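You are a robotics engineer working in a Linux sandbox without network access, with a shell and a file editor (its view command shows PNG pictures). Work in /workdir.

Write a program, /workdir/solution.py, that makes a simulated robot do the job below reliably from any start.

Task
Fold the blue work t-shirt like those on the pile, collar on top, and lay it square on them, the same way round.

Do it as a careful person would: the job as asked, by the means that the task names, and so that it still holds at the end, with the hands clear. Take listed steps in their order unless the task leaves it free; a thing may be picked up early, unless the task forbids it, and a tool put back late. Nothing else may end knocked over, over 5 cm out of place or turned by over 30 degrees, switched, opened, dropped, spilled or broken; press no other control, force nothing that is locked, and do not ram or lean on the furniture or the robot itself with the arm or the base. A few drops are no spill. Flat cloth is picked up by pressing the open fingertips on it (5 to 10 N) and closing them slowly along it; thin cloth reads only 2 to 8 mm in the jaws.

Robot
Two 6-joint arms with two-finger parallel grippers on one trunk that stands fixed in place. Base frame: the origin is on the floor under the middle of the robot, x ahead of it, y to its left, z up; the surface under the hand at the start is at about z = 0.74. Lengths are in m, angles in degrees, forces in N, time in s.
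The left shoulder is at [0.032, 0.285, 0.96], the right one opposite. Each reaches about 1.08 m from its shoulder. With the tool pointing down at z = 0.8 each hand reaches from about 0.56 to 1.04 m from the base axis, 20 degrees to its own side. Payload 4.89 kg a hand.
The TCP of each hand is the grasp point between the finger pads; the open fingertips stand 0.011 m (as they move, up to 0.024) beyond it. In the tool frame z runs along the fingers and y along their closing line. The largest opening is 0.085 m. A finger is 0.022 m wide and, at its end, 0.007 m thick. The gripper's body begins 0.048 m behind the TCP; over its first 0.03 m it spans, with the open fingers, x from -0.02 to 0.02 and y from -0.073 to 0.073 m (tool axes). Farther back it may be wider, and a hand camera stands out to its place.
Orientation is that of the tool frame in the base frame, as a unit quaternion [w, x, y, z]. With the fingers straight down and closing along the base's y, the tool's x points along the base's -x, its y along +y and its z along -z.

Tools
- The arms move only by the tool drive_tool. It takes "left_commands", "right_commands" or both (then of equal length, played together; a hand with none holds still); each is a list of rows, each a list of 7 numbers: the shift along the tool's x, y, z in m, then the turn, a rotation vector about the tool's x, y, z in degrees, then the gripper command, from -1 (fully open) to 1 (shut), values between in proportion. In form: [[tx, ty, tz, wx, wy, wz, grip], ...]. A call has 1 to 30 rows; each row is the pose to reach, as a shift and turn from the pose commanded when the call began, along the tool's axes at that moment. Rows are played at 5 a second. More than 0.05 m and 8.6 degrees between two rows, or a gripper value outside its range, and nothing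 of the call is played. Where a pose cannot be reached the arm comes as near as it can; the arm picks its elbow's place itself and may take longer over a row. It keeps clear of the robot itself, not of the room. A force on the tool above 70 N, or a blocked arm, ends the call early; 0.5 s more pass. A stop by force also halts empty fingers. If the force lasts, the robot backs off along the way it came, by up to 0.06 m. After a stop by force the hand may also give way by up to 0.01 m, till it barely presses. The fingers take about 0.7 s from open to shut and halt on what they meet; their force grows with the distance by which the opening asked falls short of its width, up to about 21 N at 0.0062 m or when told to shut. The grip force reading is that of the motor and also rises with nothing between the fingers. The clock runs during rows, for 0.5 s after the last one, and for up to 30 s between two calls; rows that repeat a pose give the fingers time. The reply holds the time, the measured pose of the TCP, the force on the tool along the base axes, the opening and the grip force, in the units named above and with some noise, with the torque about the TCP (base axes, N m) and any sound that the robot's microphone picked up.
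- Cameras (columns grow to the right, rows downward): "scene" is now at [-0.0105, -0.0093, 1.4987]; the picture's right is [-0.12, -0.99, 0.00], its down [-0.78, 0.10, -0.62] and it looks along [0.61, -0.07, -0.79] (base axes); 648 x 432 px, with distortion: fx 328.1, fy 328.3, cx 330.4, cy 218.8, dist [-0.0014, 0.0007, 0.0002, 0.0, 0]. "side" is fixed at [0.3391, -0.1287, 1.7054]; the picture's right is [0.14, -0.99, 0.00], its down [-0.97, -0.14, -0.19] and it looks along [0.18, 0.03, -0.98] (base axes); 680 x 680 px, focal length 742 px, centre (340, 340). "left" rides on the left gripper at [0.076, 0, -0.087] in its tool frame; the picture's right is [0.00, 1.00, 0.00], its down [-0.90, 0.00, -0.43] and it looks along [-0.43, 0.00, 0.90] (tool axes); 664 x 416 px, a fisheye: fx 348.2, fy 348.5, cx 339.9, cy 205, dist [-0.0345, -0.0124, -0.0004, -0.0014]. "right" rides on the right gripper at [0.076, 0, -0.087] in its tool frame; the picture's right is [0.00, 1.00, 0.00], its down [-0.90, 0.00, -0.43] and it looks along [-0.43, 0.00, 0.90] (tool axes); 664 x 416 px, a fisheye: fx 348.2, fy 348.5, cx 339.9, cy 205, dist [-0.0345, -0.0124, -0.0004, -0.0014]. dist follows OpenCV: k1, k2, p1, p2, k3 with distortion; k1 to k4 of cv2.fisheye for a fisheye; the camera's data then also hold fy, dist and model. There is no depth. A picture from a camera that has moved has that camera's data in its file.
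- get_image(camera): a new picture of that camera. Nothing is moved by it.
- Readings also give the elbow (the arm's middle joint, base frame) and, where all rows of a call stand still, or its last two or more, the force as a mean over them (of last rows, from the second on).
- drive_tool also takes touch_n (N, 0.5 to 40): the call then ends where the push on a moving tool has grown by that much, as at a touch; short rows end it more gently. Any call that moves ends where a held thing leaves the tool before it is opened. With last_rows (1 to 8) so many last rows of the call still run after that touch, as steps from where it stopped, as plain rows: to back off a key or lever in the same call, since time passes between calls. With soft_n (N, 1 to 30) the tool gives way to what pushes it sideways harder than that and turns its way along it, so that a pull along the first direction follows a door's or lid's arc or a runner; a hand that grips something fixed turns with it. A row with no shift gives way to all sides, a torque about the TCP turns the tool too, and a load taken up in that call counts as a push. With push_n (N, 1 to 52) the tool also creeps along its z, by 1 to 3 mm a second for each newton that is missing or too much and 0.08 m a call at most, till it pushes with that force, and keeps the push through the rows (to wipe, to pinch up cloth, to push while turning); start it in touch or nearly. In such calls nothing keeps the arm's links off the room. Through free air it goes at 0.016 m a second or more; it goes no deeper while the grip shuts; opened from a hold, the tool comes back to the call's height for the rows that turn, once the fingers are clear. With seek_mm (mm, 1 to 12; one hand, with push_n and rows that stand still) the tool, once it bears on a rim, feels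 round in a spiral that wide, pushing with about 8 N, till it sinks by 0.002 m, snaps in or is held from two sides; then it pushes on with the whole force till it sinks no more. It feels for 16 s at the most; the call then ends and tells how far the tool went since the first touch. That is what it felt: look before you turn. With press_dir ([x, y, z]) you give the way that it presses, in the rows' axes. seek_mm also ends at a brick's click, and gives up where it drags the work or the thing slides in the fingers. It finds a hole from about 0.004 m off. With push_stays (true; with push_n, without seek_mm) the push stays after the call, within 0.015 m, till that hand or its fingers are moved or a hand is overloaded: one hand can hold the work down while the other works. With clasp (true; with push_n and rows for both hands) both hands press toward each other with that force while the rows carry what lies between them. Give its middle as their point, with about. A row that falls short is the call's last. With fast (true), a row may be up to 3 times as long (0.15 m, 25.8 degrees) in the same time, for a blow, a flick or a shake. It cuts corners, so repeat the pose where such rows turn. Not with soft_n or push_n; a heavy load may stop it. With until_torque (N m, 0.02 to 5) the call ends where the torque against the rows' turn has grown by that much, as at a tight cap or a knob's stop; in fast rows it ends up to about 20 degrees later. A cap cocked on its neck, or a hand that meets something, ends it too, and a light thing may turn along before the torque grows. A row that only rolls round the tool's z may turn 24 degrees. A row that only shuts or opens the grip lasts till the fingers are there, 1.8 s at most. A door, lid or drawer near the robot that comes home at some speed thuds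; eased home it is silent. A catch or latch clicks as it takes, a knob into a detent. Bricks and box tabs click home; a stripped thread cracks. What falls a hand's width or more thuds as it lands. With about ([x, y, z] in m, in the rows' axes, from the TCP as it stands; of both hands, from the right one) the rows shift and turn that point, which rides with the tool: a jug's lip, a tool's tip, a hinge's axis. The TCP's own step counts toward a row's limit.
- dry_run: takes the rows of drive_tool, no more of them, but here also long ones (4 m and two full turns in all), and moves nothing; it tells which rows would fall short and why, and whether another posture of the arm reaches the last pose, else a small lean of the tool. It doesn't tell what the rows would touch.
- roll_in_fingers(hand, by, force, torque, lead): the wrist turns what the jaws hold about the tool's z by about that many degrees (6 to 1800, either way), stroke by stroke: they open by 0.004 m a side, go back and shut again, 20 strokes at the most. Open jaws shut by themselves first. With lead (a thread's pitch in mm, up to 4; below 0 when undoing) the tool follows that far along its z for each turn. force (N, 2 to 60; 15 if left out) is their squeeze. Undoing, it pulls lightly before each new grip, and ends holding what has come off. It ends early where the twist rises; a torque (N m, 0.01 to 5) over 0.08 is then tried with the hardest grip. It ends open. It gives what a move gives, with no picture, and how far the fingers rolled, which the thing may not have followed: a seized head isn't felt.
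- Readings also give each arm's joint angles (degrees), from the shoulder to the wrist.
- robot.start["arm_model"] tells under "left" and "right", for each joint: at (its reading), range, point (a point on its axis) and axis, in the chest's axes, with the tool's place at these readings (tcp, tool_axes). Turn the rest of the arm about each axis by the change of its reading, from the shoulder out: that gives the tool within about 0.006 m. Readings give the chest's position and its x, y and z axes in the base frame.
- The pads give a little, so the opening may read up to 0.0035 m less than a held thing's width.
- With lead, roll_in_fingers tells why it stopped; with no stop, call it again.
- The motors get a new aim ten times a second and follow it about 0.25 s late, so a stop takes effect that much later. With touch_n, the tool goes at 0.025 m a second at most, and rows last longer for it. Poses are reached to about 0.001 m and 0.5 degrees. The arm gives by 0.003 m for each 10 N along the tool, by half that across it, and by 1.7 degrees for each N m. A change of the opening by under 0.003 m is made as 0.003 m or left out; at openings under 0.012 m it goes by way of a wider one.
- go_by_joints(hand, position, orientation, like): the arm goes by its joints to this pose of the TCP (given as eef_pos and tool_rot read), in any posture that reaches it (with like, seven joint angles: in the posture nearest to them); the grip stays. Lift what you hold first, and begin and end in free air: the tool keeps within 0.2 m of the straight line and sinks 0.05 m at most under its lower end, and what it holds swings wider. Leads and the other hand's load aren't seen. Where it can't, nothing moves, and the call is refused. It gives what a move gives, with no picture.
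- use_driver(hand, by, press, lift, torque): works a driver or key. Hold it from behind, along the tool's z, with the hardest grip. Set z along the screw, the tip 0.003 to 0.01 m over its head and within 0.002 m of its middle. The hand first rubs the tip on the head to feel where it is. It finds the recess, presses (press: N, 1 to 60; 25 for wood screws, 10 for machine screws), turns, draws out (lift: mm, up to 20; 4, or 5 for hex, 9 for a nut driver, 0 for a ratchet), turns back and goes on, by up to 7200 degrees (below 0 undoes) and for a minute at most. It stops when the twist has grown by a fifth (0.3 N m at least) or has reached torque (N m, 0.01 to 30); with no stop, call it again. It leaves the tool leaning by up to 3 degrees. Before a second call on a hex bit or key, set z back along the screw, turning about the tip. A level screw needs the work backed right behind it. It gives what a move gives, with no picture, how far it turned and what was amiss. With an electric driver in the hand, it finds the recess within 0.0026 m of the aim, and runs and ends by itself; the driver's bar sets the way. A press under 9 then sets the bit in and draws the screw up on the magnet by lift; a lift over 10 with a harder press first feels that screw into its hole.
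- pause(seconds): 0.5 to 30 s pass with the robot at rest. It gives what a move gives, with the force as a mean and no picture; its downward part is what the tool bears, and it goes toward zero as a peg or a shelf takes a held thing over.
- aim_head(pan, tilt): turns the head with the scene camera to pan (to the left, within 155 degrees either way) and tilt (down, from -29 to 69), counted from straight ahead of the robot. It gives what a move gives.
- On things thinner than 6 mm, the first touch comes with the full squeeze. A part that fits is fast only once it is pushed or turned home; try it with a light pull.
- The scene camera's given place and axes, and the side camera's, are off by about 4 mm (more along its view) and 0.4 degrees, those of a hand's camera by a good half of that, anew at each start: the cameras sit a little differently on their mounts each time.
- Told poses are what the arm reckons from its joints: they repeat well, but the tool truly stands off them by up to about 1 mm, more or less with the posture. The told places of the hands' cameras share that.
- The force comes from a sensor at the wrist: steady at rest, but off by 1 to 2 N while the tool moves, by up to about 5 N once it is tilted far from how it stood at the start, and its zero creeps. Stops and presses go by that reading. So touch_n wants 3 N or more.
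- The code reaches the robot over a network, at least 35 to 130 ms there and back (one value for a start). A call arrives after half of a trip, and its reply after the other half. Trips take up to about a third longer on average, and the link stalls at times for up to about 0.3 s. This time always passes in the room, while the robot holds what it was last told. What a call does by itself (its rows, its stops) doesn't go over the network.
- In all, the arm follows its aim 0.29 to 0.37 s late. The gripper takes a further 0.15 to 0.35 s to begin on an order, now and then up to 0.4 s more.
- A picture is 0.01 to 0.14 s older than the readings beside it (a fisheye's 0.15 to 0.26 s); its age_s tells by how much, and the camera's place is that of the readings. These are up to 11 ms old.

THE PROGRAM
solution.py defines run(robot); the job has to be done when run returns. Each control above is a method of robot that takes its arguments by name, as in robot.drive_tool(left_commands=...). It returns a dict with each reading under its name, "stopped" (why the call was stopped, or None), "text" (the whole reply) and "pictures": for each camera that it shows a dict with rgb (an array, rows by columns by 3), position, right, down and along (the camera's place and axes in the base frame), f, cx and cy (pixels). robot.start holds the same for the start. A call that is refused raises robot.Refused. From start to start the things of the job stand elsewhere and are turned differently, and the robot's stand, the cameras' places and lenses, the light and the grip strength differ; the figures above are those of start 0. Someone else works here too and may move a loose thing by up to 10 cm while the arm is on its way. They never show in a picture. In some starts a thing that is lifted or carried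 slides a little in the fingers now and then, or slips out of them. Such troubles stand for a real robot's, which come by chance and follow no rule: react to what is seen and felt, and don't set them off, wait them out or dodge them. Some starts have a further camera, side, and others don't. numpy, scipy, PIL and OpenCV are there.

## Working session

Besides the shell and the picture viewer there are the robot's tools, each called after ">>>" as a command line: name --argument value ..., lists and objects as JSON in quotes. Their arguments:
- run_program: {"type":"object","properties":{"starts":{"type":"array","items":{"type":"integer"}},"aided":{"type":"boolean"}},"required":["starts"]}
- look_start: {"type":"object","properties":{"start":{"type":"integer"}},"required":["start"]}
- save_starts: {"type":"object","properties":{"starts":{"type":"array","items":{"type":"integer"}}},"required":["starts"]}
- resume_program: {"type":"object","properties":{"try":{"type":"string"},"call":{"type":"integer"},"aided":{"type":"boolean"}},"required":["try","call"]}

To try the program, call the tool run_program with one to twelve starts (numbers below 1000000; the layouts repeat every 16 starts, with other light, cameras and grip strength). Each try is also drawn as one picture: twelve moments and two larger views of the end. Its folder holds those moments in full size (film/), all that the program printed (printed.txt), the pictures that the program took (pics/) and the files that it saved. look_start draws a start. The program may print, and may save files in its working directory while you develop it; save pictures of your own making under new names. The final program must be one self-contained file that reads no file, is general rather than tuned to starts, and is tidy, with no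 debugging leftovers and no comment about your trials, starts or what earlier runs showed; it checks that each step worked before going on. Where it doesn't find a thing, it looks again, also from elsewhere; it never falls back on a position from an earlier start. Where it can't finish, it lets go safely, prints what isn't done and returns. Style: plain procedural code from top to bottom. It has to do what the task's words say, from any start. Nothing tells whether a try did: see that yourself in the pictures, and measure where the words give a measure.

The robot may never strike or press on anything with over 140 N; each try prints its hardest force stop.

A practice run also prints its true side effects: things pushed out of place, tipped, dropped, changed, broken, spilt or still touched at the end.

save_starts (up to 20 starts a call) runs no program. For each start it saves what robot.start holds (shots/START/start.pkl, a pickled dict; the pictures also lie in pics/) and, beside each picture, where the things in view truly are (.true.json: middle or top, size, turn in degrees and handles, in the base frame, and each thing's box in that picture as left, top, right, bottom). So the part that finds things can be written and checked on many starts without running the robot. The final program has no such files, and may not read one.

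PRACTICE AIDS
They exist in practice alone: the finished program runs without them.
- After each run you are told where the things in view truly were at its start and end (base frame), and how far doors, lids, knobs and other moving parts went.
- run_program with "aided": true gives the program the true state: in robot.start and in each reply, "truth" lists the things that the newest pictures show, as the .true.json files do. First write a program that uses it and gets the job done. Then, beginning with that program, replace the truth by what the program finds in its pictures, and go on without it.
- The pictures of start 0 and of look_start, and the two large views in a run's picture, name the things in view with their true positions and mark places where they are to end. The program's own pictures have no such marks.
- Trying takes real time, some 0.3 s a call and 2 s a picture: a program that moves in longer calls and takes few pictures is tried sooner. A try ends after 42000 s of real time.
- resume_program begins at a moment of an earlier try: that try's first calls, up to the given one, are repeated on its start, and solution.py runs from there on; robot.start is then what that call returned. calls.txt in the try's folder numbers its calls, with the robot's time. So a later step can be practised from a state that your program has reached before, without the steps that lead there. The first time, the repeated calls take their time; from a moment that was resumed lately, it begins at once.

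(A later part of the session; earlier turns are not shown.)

View /workdir/v/m0.png

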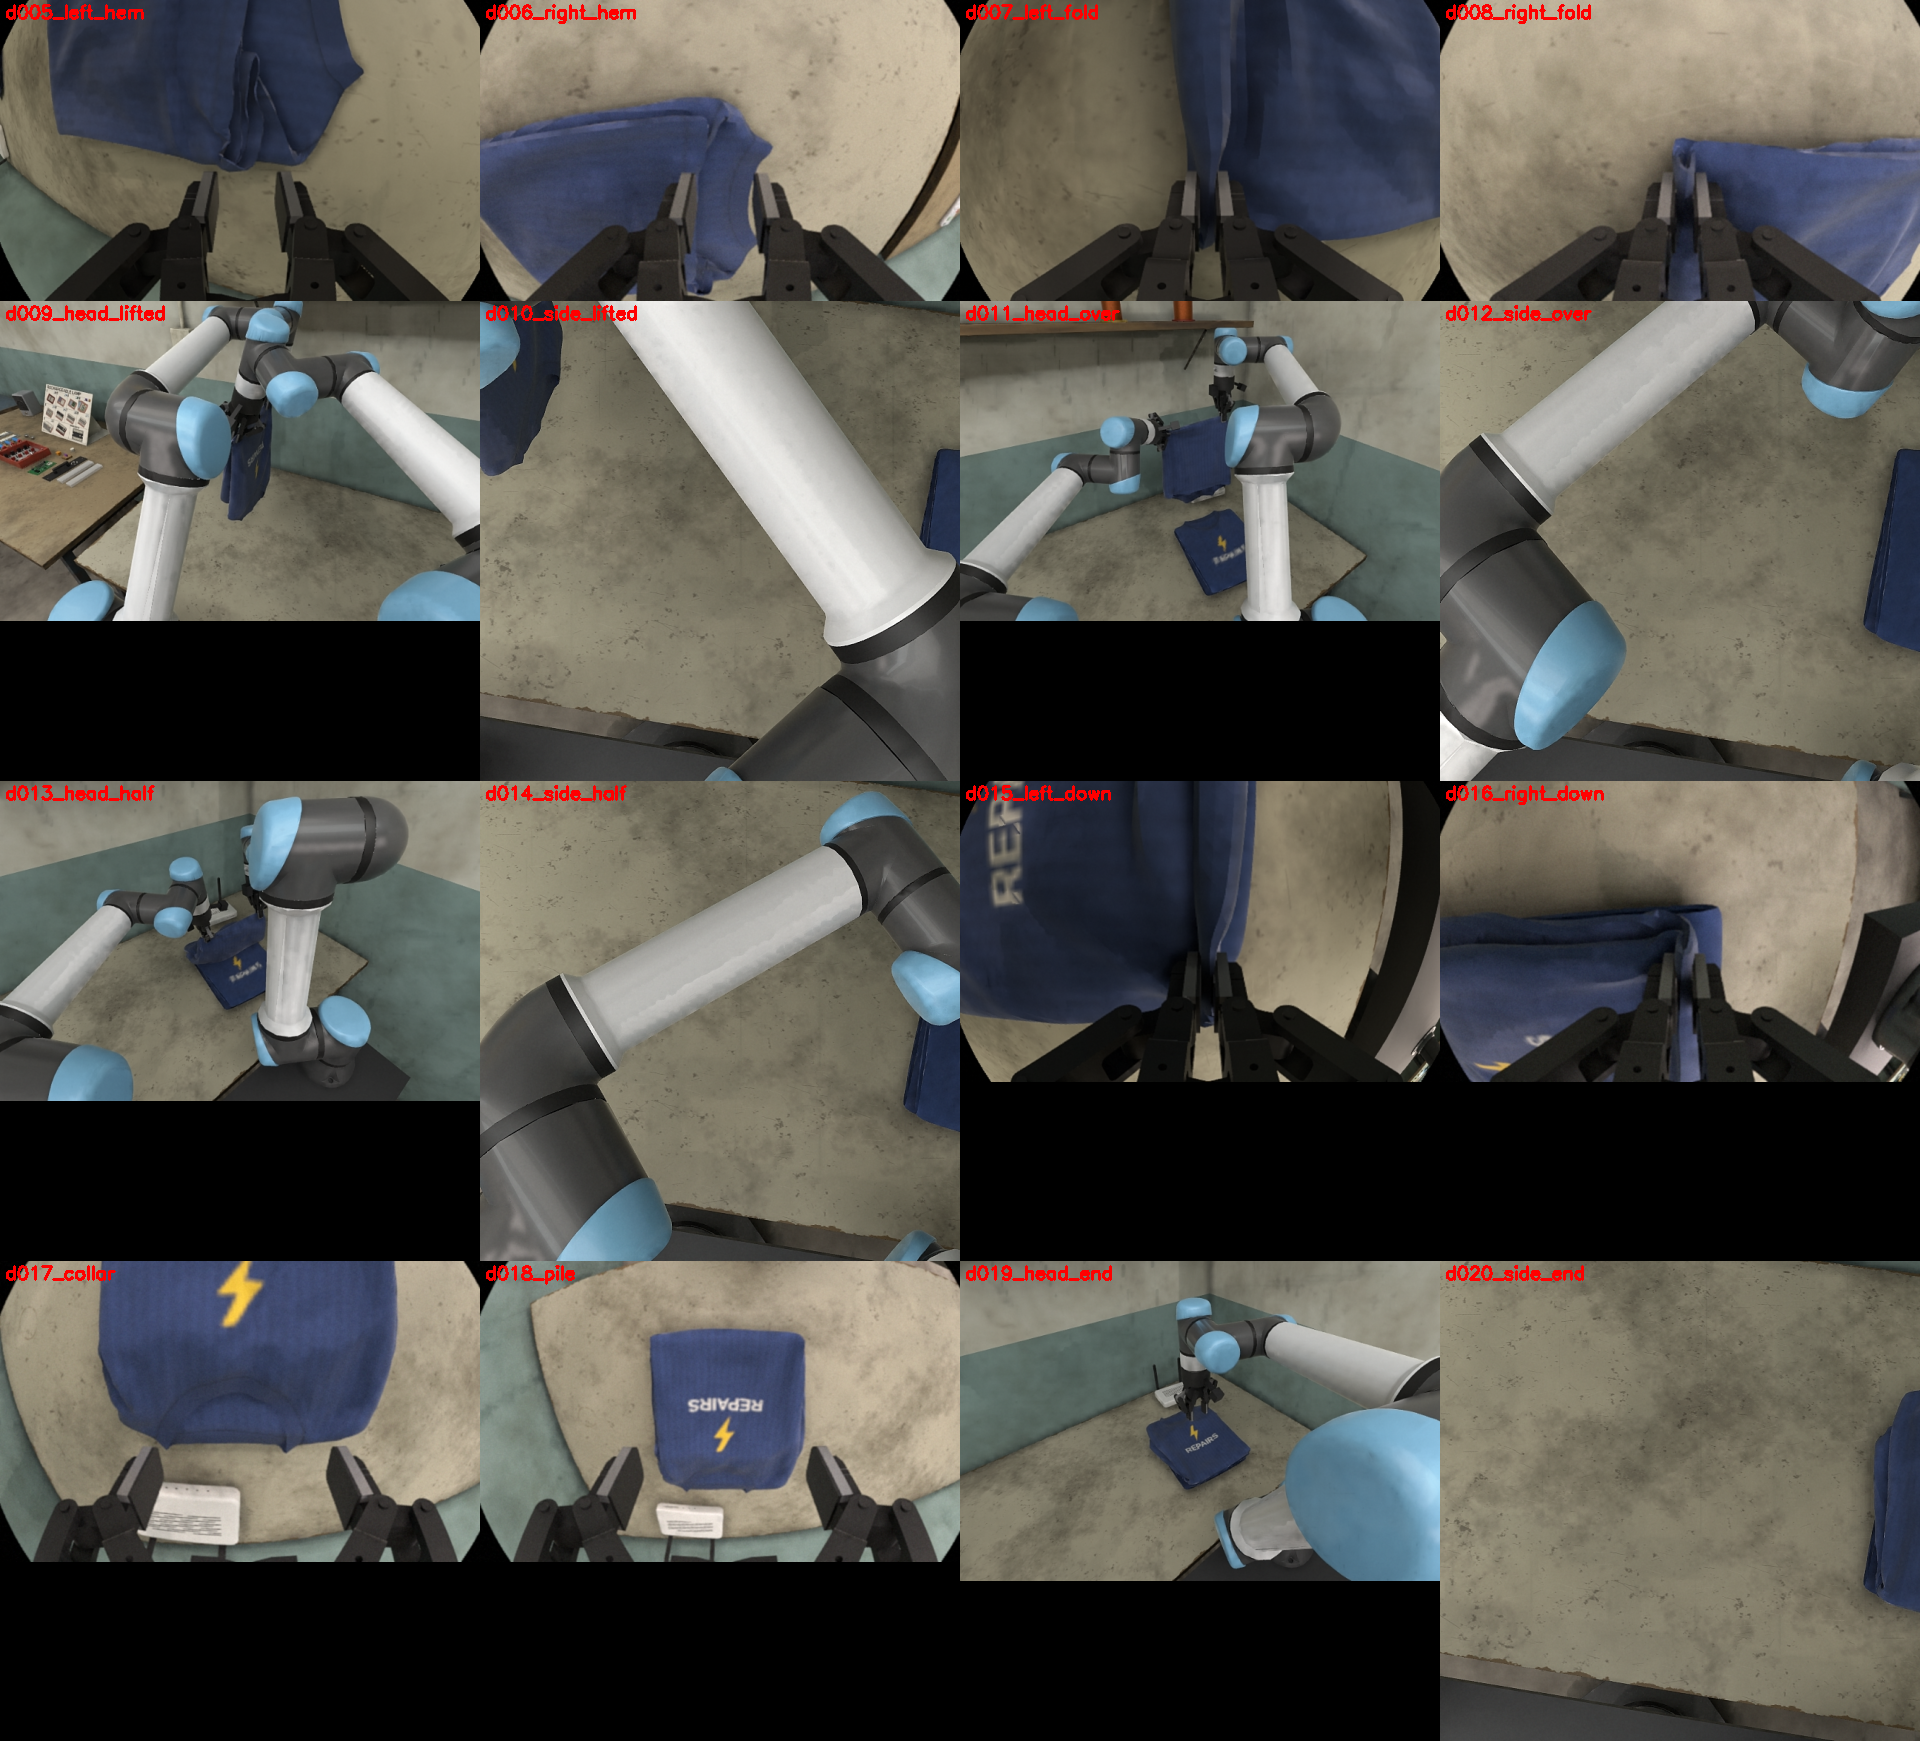

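```bash
cd /workdir && ls && wc -l dev/*.py && cat dev/exp.py && cat dev/res.py
```

```text
allmock.sh
build.py
cal.py
cam.py
crop.py
dev
ed.py
geo.py
geo2.py
geo3.py
geo4.py
geo5.py
holds.py
laid.py
laid2.py
laid3.py
mock.py
mont.py
old
pics
real.py
runs
shots
sim
solution.py
start0
t1.py
t10.py
t11.py
t12.py
t13.py
t14.py
t15.py
t16.py
t17.py
t18.py
t19.py
t2.py
t20.py
t21.py
t22.py
t23.py
t24.py
t3.py
t4.py
t5.py
t6.py
t7.py
t8.py
t9.py
tops.py
v
   458 dev/core.py
     9 dev/e1.py
    17 dev/e2.py
    19 dev/e3.py
    32 dev/e4.py
    33 dev/e5.py
    68 dev/e6.py
   204 dev/e7.py
    45 dev/e8.py
    37 dev/e9.py
    97 dev/exp.py
   324 dev/fold.py
   162 dev/grip.py
   357 dev/lib.py
     7 dev/res.py
   102 dev/shape.py
   277 dev/spread.py
    74 dev/survey.py
  2322 total


def settings():  #dbg
    S.update(lays=0, until=330, first="right", taut=4.0, drag=0.14, drop=0.1, width=0.276, length=0.37, pull=0.008, lean=45, deep=0.066, over=0.008, jaws=-0.15, short=0.07, press=3.0, neck=0.025)  #dbg
    S.update({"near width": 0.03, "near inset": 0.02, "near arc": 0.6, "near tip": 30, "near sweep": 0.04,  #dbg
              "hem side": 0.028, "fold side": 0.028, "fold width": 0.05, "fold inset": 0.012, "hem width": 0.042, "hem inset": 0.021, "hem tip": 20, "hem sweep": 0.04,  #dbg
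              "last width": 0.084, "last side": 0.116, "last raised": 0.003, "last tip": 10, "last up": 0.022, "last sweep": 0.045, "last sink": 0.0, "last short": 0.004,  #dbg
              "far tol": 0.025, "strip tol": 0.025, "packet tol": 0.03, "jut tol": 0.03,  #dbg
              "last yaw": {"left": 90, "right": 90}})  #dbg


# ---------------------------------------------------------------- the job

def fold_and_stack():
    """One go at the whole job, from a shirt that lies anyhow on the bench."""
    stack(*inspect_strip(fold_near_side(*spread_out())))


def stack(strip, length, sides):
    S["pile"] = measure_pile(S["pile"])
    if S["home"] is None:
        S["home"] = S["pile"]
    goal = pile_in_reach(S["pile"])
    note("pile goal", goal)  #dbg
    if goal[1] > S["pile"][1]:
        slide_pile(goal, 0)
    before = top_view(PILE_TOP)[1]
    take_fold(fold_hem(strip, length, sides))
    lay_on_pile(strip[2])
    withdraw(["left"])
    goes_well(find_collar)
    inspect_stack(before)


def put_down():
    """Bring a shirt that is still held, or that lies on the pile, back to the free part of the bench."""
    if S["stacked"] and not any(holds(h) for h in HANDS):
        withdraw(HANDS)
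        for place in ([0, 0], [0.08, -0.12], [-0.08, -0.12]):
            goals = grasp_turns({"right": (placed(place, S["pile"]), heading(0))}, 90)
            if goals and not holds("right") and not hover(goals, 0.045):
                pinch(goals, 0.04, {"right": np.zeros(2)}, PILE_TOP - TABLE + 0.003)
    S["stacked"] = False
    hand = next((h for h in HANDS if holds(h)), None)
    if hand:
        let_go([OTHER[hand]])
        travel({OTHER[hand]: park(OTHER[hand])})
        S["shirt"] = np.array([strip_x() + 0.05, work_y(0.6)])
        move({hand: [spot(hand, at(xy, TABLE + up)) for xy, up in ((pose(hand)[0], 0.6), (S["shirt"], 0.7), (S["shirt"], 0.12))]})
        withdraw([hand])


def return_pile():
    """Push the pile back to where it stood."""
    for _ in range(2):
        if S["home"] is not None and abs((S["home"] - S["pile"])[:2] @ leftward(heading(S["home"][2]))) > 0.025:
            withdraw(["left"])
            slide_pile(S["home"], 40)


def goes_well(step, *arguments):
    """Do a step; says what went wrong with it, if anything did."""
    try:
        step(*arguments)
    except (Trouble, S["robot"].Refused) as trouble:
        print("Trouble:", trouble)
        note("TROUBLE", trouble)  #dbg
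        return False
    return True


def find_things():
    S["shirt"] = survey()
    S["room"] = max(left_end(S["pile"]) + 0.11, left_end(pile_in_reach(S["pile"])) + 0.05)


def run(robot):
    begin(robot)
    settings()  #dbg
    if robot.start["time_s"] > 1: return resumed()  #dbg
    if not goes_well(find_things):
        print("Not done: the shirt is neither folded nor on the pile.")
        return
    done = goes_well(fold_and_stack)
    while not done and time_left():
        if S["stacked"]: break  #dbg
        goes_well(put_down)
        goes_well(return_pile)
        goes_well(withdraw, HANDS)
        done = goes_well(fold_and_stack)
    if any(holds(h) for h in HANDS):
        goes_well(put_down)
    if not goes_well(return_pile):
        print("Not done: the pile may not be back in its place.")
    goes_well(withdraw, HANDS)
    watch("end", at(S["pile"], TABLE))  #dbg
    print("The shirt lies folded on the pile." if done else "Not done: the shirt does not lie neatly folded on the pile.")


def resumed():
    S.update(pile=np.array([0.539, -0.483, -6.34]), bench={'front': 0.208, 'back': 0.994, 'left': 0.781, 'right': -0.926}, side=True)
    goes_well(lambda: stack(*inspect_strip(np.array([0.642, 0.464, -90.856]))))
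    withdraw(HANDS)
    watch("end", at(S["pile"], TABLE))
```

```bash
cd /workdir && cat dev/fold.py
```

```text
# ---------------------------------------------------------------- folding

def in_hand():
    """Where the fingertips are over the bench, and how the tools are turned."""
    return {h: fingertips(h)[:2] for h in HANDS}, {h: pose(h)[1] for h in HANDS}


def set_free(way, width, sweep, sink=0.0, floor=TABLE):
    """Open the fingers so that those behind stay in place, sweep the cloth's end open along the way, sinking a little, and rise."""
    tips, turns = {h: fingertips(h) for h in HANDS}, in_hand()[1]
    for sweep in sweep * np.array([1, 0.85, 0.7, 0.5]):
        ends = carrying({h: tips[h] + at(way * (width / 2 + sweep), 0) for h in HANDS}, turns, way, 0, floor, {h: pose(h) for h in HANDS})
        if ends:
            break
    else:
        raise Trouble("there is no room to let go")
    note("sweep", sweep, *[f"{h} {turns[h][:, 2].round(2)} {ends[h][1][:, 2].round(2)}" for h in HANDS])  #dbg

    def finger(h, R, opened, on, up):
        return tips[h] + at(way * (opened / 2 + on), up + opened / 2 * abs(R[2, 1]) + 0.011 * abs(R[2, 0])) - R[:, 2] * fingertip(opened), R, opened

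    move({h: [finger(h, turns[h], s * width, 0, 0) for s in (0.5, 1, 1)] + [finger(h, ends[h][1], width, sweep, up) for up in (-sink, 0.012, 0.05)]
          for h in HANDS}, step=0.015)


def strip_x():
    return max(S["bench"]["front"] + FOLDED_WIDTH / 2 + 0.025, 0.61)


def long_edge(pic, fit, side):
    """The far (1) or near (-1) edge of the shirt."""
    toward = heading(fit[2])
    return edge_line(edge_scan(pic, placed(between([0.06 * side, 0.08], [0.06 * side, 0.6], 40), fit), side * leftward(toward), TABLE + 0.006), toward)


def fold_near_side(fit, corner, tip, far):
    """Draw the shirt nearer by its sleeve and hem corner and fold them over onto the back; returns the strip's fit."""
    inward = heading(fit[2] + 90)
    if not take_hold({"left": (tip, inward, 0.04), "right": (corner, heading(fit[2] + 135), 0.04)}, 15, S["near width"], S["near inset"], {h: inward for h in HANDS}):
        raise Trouble("the near side could not be taken")
    starts, turns = in_hand()
    flap = {h: (crossing(far, (starts[h], inward)) - starts[h]) @ inward - S["width"] for h in HANDS}
    pull = max(placed([0, 0.3], fit)[0] - strip_x(), 0.03)
    starts = {h: starts[h] - inward * pull + leftward(inward) * OUT[h] * 0.006 for h in HANDS}
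    carry([({h: at(starts[h] + inward * pull * s, TABLE + 0.012) for h in HANDS}, turns, inward) for s in (0.9, 0.0)], 0.03)
    fit = np.array([*(fit[:2] - inward * pull), fit[2]])
    middle = at(placed([0, 0.3], fit), TABLE)
    pic = head_picture(middle)
    far, toward = long_edge(pic, fit, 1)
    inward = leftward(toward)
    note("far fold", far, bearing(toward), "fit", fit, "flap", *flap.values())  #dbg
    topview("pulled", pic, lines=[[far - toward * 0.3, far + toward * 0.3]])  #dbg

    def swung(angle, short, up):
        tips = {h: at(starts[h] + inward * (flap[h] * (1 - np.cos(np.radians(angle))) - short[h]),
                      TABLE + up + S["near arc"] * flap[h] * np.sin(np.radians(angle))) for h in HANDS}
        return tips, turns, inward, S["near tip"] * angle / 180

    short = {"left": 0.05, "right": 0.035}
    carry([swung(a, {h: short[h] * a / 180 for h in HANDS}, 0.012 + 0.01 * a / 180) for a in (40, 75, 110, 145, 180)], 0.03)
    pic = head_picture(middle)
    near = long_edge(pic, fit, -1)
    for h in HANDS:
        short[h] -= np.clip(2 * ((far - crossing(near, (starts[h], inward))) @ inward - S["width"]), 0, 0.06)
    note("near fold", near[0], bearing(near[1]), "short", *short.values())  #dbg
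    topview("rolled", pic, lines=[[far - toward * 0.3, far + toward * 0.3], [near[0] - near[1] * 0.3, near[0] + near[1] * 0.3]])  #dbg
    carry([swung(180, short, 0.015)], 0.02)
    set_free(inward, 0.03, S["near sweep"])
    return np.array([*(far - inward * S["width"] / 2 + toward * ((fit[:2] - far) @ toward)), bearing(toward)])


def inspect_strip(guess):
    """The fit and the length of the shirt with its sides folded in."""
    pics = look_along(guess, {"left": [0, 0.16], "right": [0, 0.65]}, 0.085)
    topview("strip", pics["right"], other=pics["left"])  #dbg
    toward, outward = heading(guess[2]), leftward(heading(guess[2]))
    edges = {}
    for side in (1, -1):
        edges[side] = np.concatenate([edge_scan(pics[h], placed(between([0.03 * side, a], [0.03 * side, b], 16), guess), side * outward)
                                      for h, a, b in (("left", 0.07, 0.3), ("right", 0.44, 0.63))])
        note("strip side", side, [(round(float((p - guess[:2]) @ toward), 2), round(float((p - guess[:2]) @ outward), 3)) for p in edges[side][::3]])  #dbg
    lines = [edge_line(edges[side], toward) for side in (1, -1)]
    axis = ((lines[0][0] + lines[1][0]) / 2, unit(lines[0][1] + lines[1][1]))
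    tops = edge_scan(pics["left"], placed(between([-0.11, 0.1], [0.11, 0.1], 45), guess), -toward)
    if len(tops) < 10:
        raise Trouble("the collar is not in sight")
    fit = np.array([*(axis[0] + axis[1] * np.percentile((tops - axis[0]) @ axis[1], 5)), bearing(axis[1])])
    length = np.linalg.norm(crossing(hem_line(pics["right"], fit, -0.09, 0.09), axis) - fit[:2])
    note("strip", fit, "length", length, "width", (lines[0][0] - lines[1][0]) @ outward)  #dbg
    halves = np.abs((np.concatenate(list(edges.values())) - fit[:2]) @ leftward(axis[1]))
    note("halves", np.percentile(halves, [0, 10, 50, 90, 100]))  #dbg
    if np.percentile(np.abs(halves - FOLDED_WIDTH / 2), 90) > S["strip tol"] or abs(length - LENGTH) > 0.035:
        raise Trouble("the sides do not lie folded in evenly")
    return fit, length, [np.median((edges[side][-4:] - fit[:2]) @ leftward(axis[1])) for side in (1, -1)]


def hem_stations(fit, length, pull, starts):
    """The way of the hands that hold the hem: up, on by the pull, and over till they hover short of the shoulders."""
    way, start = -heading(fit[2]), (starts["left"] + starts["right"]) / 2
    part = length / 2 - 0.06
    path = [(0.0, 0.03)] + [(0.08 - on, 0.2) for on in np.linspace(min(pull, 0.08), pull, int(pull / 0.1) + 1)]
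    path += [(part * (1 + along) - pull, up * part) for along, up in ((-0.3, 0.88), (0.2, 0.85), (0.5, 0.58), (0.7, 0.3))]
    return [({h: at(starts[h] + unit(starts[h] - start) * S["pull"] / 2 + way * along, TABLE + up) for h in HANDS},
             {h: down(fit[2] + 90) for h in HANDS}, way) for along, up in path]


def find_shoulders(guess, span):
    """The middle between the points of the shoulders' edge that lie so far apart, as the hands above them see it."""
    toward, found = heading(guess[2]), []
    for h in HANDS:
        pic, outward = picture(h), OUT[h] * leftward(toward)
        save(h + "_look", pic["rgb"][..., ::-1])  #dbg
        side = edge_scan(pic, placed(between([0.09 * OUT[h], 0.06], [0.09 * OUT[h], 0.12]), guess), outward, TABLE + 0.008, 0.09)
        across = np.median((side - guess[:2]) @ outward) - (S["width"] - span) / 2 if len(side) else span / 2
        top = edge_scan(pic, placed(between([(across - 0.01) * OUT[h], 0.08], [(across + 0.01) * OUT[h], 0.08]), guess), -toward, reach=0.13)
        if len(top) < 3:
            raise Trouble("the shoulders are not in sight")
        found.append(np.median(top, 0))
    note("shoulders", *found, "guess", placed([0, top_edge(span / 2)], guess))  #dbg
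    return np.mean(found, 0)


def fold_hem(fit, length, sides):
    """Lay the hem over the sleeves, so far short of the shoulders that the shirt gets as long as those on the pile; returns its fit."""
    way = -heading(fit[2])
    ways, yaws = {h: way for h in HANDS}, {h: fit[2] + 90 for h in HANDS}
    pull = max(fit[1] - max(left_end(S["pile"]) + 0.45, 0.45), 0.0)
    targets = {h: (placed([side - OUT[h] * S["hem side"], length], fit), way, 0) for h, side in zip(HANDS, sides)}
    if not any(take_hold(targets, leeway, S["hem width"], S["hem inset"], ways, 0.0, yaws) for leeway in (0, 30)):
        raise Trouble("the hem could not be taken")
    starts = in_hand()[0]
    span, held = np.linalg.norm(starts["left"] - starts["right"]), S["hem inset"] + S["hem width"] / 2
    note("hem pull", pull, *[f"{h} {pose(h)[1][:, 2].round(2)} {yaw_of(pose(h)[1]):.0f}" for h in HANDS])  #dbg
    carry(hem_stations(fit, length, pull, starts), 0.04)
    top = find_shoulders(np.array([*(fit[:2] - way * pull), fit[2]]), span) + way * top_edge(span / 2)
    fit = np.array([*top, fit[2]])
    carry([({h: at(placed([OUT[h] * (span + S["pull"]) / 2, S["short"] + held + back], fit), TABLE + up) for h in HANDS},
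            {h: down(yaws[h]) for h in HANDS}, way, S["hem tip"]) for back, up in ((0.015, 0.05), (0.0, 0.022))], 0.025)
    set_free(way, 0.03, held + 0.015, 0.004)
    watch_hands("hem")  #dbg
    return fit


def take_fold(fit):
    """Pinch the fold of the packet near both its ends."""
    way = -heading(fit[2])
    targets = {h: (placed([OUT[h] * (S["width"] / 2 - S["fold side"]), FOLDED_LENGTH], fit), way, 0) for h in HANDS}
    if not take_hold(targets, 0, S["fold width"], S["fold inset"], {h: way for h in HANDS}, 0.002, {h: fit[2] + 90 for h in HANDS}):
        raise Trouble("the fold could not be taken")
    watch_hands("fold")  #dbg


def watch_hands(name):  #dbg
    for h in HANDS: save(h + "_" + name, picture(h)["rgb"][..., ::-1])  #dbg


def watch(name, point):  #dbg
    pic = head_picture(point)  #dbg
    save("head_" + name, pic["rgb"][..., ::-1])  #dbg
    if "side" in S["robot"].start["pictures"] or S.get("side"): save("side_" + name, S["robot"].get_image(camera="side")["pictures"]["side"]["rgb"][..., ::-1])  #dbg


# ---------------------------------------------------------------- the pile

def above_pile(fit):
    travel({"right": (*spot("right", at(placed([0, -0.17], fit), PILE_TOP + 0.36), fit[2]), 0.085)}, 0.2)
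    return picture("right")


def measure_pile(guess):
    """The pile's middle and the bearing of its collar end, from the right hand's camera above it."""
    fit = np.array(guess, float)
    for attempt in range(3):
        pic = above_pile(fit)
        axis = heading(fit[2])
        try:
            sides = [edge_line(edge_scan(pic, placed(between([0.04 * s, -0.1], [0.04 * s, 0.1]), fit), s * leftward(axis), PILE_TOP - 0.01, 0.24), axis) for s in (1, -1)]
            near = edge_line(edge_scan(pic, placed(between([-0.12, -0.08], [0.12, -0.08], 20), fit), -axis, PILE_TOP - 0.01, 0.24), leftward(axis))
        except Trouble as t:
            note("pile trouble", t)  #dbg
            fit[:2] -= 0.04 * axis
            continue
        axis = unit(sides[0][1] + sides[1][1] - leftward(near[1]))
        corners = [crossing(side, near) for side in sides]
        found = np.array([*(np.mean(corners, 0) + axis * FOLDED_LENGTH / 2), bearing(axis)])
        width = np.linalg.norm(corners[0] - corners[1])
        note("pile seen", found, width, S.get("piletruth"))  #dbg
        if np.linalg.norm(found[:2] - fit[:2]) < 0.05 and abs(width - FOLDED_WIDTH) < 0.04:
            return found
        fit = found
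    raise Trouble("the pile cannot be made out")


def slide_pile(goal, tilt):
    """Push the pile sideways to the goal with both open fingertips against its foot."""
    start = S["pile"]
    side = -np.sign((goal[:2] - start[:2]) @ leftward(heading(start[2])))

    def finger(fit, gap, up):
        R = down(fit[2] - 90 * side, tilt)
        return touching(placed([side * (FOLDED_WIDTH / 2 + 0.011 + gap), 0], fit), R, 0.08, up), R, 0.08

    travel({"right": finger(start, 0.035, 0.12)}, 0.2, 0)
    move({"right": [finger(start, 0.035, 0.06), finger(start, 0.035, 0.006), finger(start, 0.005, 0.006)] + [finger(start + (goal - start) * s, 0, 0.006) for s in (0.25, 0.5, 0.75, 1)]}, step=0.025)
    move({"right": [finger(goal, 0.03, 0.008), finger(goal, 0.04, 0.16)]})
    S["pile"] = measure_pile(goal)


def hanging_at(middle, height, angle, span, turns, floor=TABLE):
    """Poses that hold the packet's shoulders level about a middle, its collar end at this bearing; the turns are those for bearing 0."""
    tips = {h: at(middle + OUT[h] * leftward(heading(angle)) * span / 2, height) for h in HANDS}
    return tips, {h: turned(UP, angle) @ turns[h] for h in HANDS}, heading(angle), S["last tip"], floor


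def draping(pile, span, turns):
    """Stations that let the hanging packet down over the far edge of the pile and trail it to the near one."""
    path = [(0.2, 0.4), (0.2, 0.33), (0.14, 0.27), (0.0, 0.16), (-0.1, 0.07), (S["jaws"], S["last up"])]
    return [hanging_at(placed([0, along], pile), PILE_TOP + up, pile[2], span + S["pull"], turns, PILE_TOP) for along, up in path]


def pile_in_reach(pile):
    """The nearest place to the left at which both hands can lay the shirt on the pile without leaning far."""
    turns = {h: down(90) for h in HANDS}
    start = carrying(*hanging_at(np.array([0.55, -0.2]), TABLE + 0.3, -20, 0.23, turns))
    for shift in [0.0, *np.arange(0.04, 0.7, 0.03)]:
        for turn in sorted({0.0, *np.clip(np.array([5, 14, 22]) - pile[2], 0, 120 * shift)}):
            trial = pile + [-0.12 * shift * (pile[2] > 0), max(shift - 0.02, 0), turn]
            end = carrying(*hanging_at(placed([0, COLLAR_END], trial), PILE_TOP + 0.01, trial[2], 0.24, turns, PILE_TOP), start)
            if end and end["left"][1][2, 2] < -np.cos(np.radians(S["lean"])) and route(start, draping(trial + [0, 0, 3 * (shift > 0)], 0.225, turns)):
                return pile + [0, shift, turn]
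    raise Trouble("the pile is out of reach")


def lay_on_pile(angle):
    """Lift the packet by its fold, which lies at this bearing from its collar, and let it down on the pile with its other face up."""
    way, hang = -heading(angle), 0.34
    starts, turns = in_hand()
    start, span = (starts["left"] + starts["right"]) / 2, np.linalg.norm(starts["left"] - starts["right"])
    turns = {h: down(90) for h in HANDS}
    ways = draping(S["pile"], span, turns)
    goal, turn = np.mean(list(ways[0][0].values()), 0)[:2], wrap(S["pile"][2] - angle)
    note("last grip", start, span, hang)  #dbg
    rise = [hanging_at(start + way * d * hang, TABLE + up, angle, span + S["pull"], turns) for d, up in ((0.0, 0.03), (0.25, 0.65 * hang), (0.5, hang + 0.1))]
    start = start + way * 0.5 * hang
    carry(rise, 0.04, 2)
    watch("lifted", at(start, 0.95))  #dbg
    carry([hanging_at(start + (goal - start) * s, TABLE + hang + 0.1, angle + turn * s, span + S["pull"], turns) for s in np.arange(1, 7) / 7] + ways[:1], 0.04, 3)
    watch("over", at(goal, 0.95))  #dbg
    S["stacked"] = True
    carry(ways[1:4], 0.025)
    watch("half", at(S["pile"], 0.8))  #dbg
    carry(ways[4:], 0.025)
    watch_hands("down")  #dbg
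    set_free(-heading(S["pile"][2]), 0.035, S["last sweep"], S["last sink"], PILE_TOP)


def on_top(pic, across, along, z):
    """Places on the pile, across and along it from its middle, and what the picture shows there."""
    places = np.stack(np.meshgrid(across, along, indexing="ij"), -1)
    return places, *lookup(pic, level(placed(places, S["pile"]), z))


def top_view(z):
    """The places that the pile covers and those of the print on top of it."""
    pic = above_pile(S["pile"])
    save("pile", pic["rgb"][..., ::-1])  #dbg
    places, cloth, seen, tone = on_top(pic, *[np.arange(-0.28, 0.28, 0.002)] * 2, z)
    found = blobs(cloth, 5000)
    if not found:
        raise Trouble("the pile is not in sight")
    return places[found[0]], places[print_on(found[0], seen, tone)]


def find_collar():
    """The place on the pile of the shirt's top, going by the seam round its collar."""
    travel({"right": (*spot("right", at(placed([0, 0.1], S["pile"]), PILE_TOP + 0.16), S["pile"][2]), 0.085)}, 0.16, 2)
    pic = picture("right")
    save("collar", pic["rgb"][..., ::-1])  #dbg
    places, cloth, seen, tone = on_top(pic, np.arange(-0.13, 0.13, 0.001), np.arange(-0.02, 0.2, 0.001), PILE_TOP + 0.01)
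    plain = ~grown(~cloth | print_on(cloth, seen, tone), 7)
    if plain.mean() < 0.3:
        raise Trouble("the pile is not in sight")
    light = tone[..., 0] + tone[..., 2] / 2
    lines = cv2.GaussianBlur(light, (0, 0), 2.5) - light
    lines = np.float32(np.clip(lines / (2 * np.median(np.abs(lines[plain]))), -1, 1) * plain)
    arcs = [cv2.ellipse(np.zeros((201, 201), np.float32), (210, 100), (110, half), 0, 115, 245, 1) for half in (80, 85, 90, 95, 100)]
    match = np.max([cv2.filter2D(lines, -1, arc / arc.sum(), borderType=cv2.BORDER_CONSTANT) for arc in arcs], 0)
    top = places[np.unravel_index(match.argmax(), match.shape)] + [0, COLLAR_DEPTH]
    note("collar", top, match.max())  #dbg
    if match.max() < 0.45:
        raise Trouble("the collar does not lie open on top")
    return top


def stroke(start, shift):
    """Press both fingertips of the right hand lightly on the top layer at this place on the pile and draw it along."""
    R = down(S["pile"][2])
    first, last = (touching(placed(place, S["pile"]), R, 0.08, PILE_TOP - TABLE) for place in (start, start + shift))
    travel({"right": (first + 0.08 * UP, R, 0.08)}, 0.16, 0)
    move({"right": [(first + 0.014 * UP, R)]})
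    play(rows({"right": [(first - 0.004 * UP, R)]}, 0.002), touch_n=3.0)
    play(rows({"right": [(at(last, pose("right")[0][2]), R)]}, 0.008), push_n=S["press"])
    move({"right": [(last + 0.08 * UP, R)]})


def draw_collar():
    """Draw the slack out of the top layer till the collar lies over that of the shirt below."""
    top = find_collar()
    for _ in range(2):
        if top[1] < COLLAR_END - 0.011:
            stroke(top - [0, 0.03], [-top[0] / 2, COLLAR_END - top[1]])
            top = find_collar()
    if np.abs(top - [0, COLLAR_END]).max() > 0.02:
        raise Trouble("the collar does not lie over that of the shirt below")


def inspect_stack(before):
    """Check that nothing juts out over the pile and that the print lies where that of the shirt below did."""
    cloth, light = top_view(PILE_TOP + 0.012)
    jut = (np.abs(cloth).max(0) - [FOLDED_WIDTH / 2, FOLDED_LENGTH / 2]).max()
    note("stack", cloth.min(0), cloth.max(0), "print", len(light), len(before), np.median(light, 0) if len(light) else 0, np.median(before, 0))  #dbg
    if jut > S["jut tol"] or len(light) < 0.6 * len(before) or np.abs(np.median(light, 0) - np.median(before, 0)).max() > S["jut tol"]:
        raise Trouble("the shirt does not lie square on the pile")
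```

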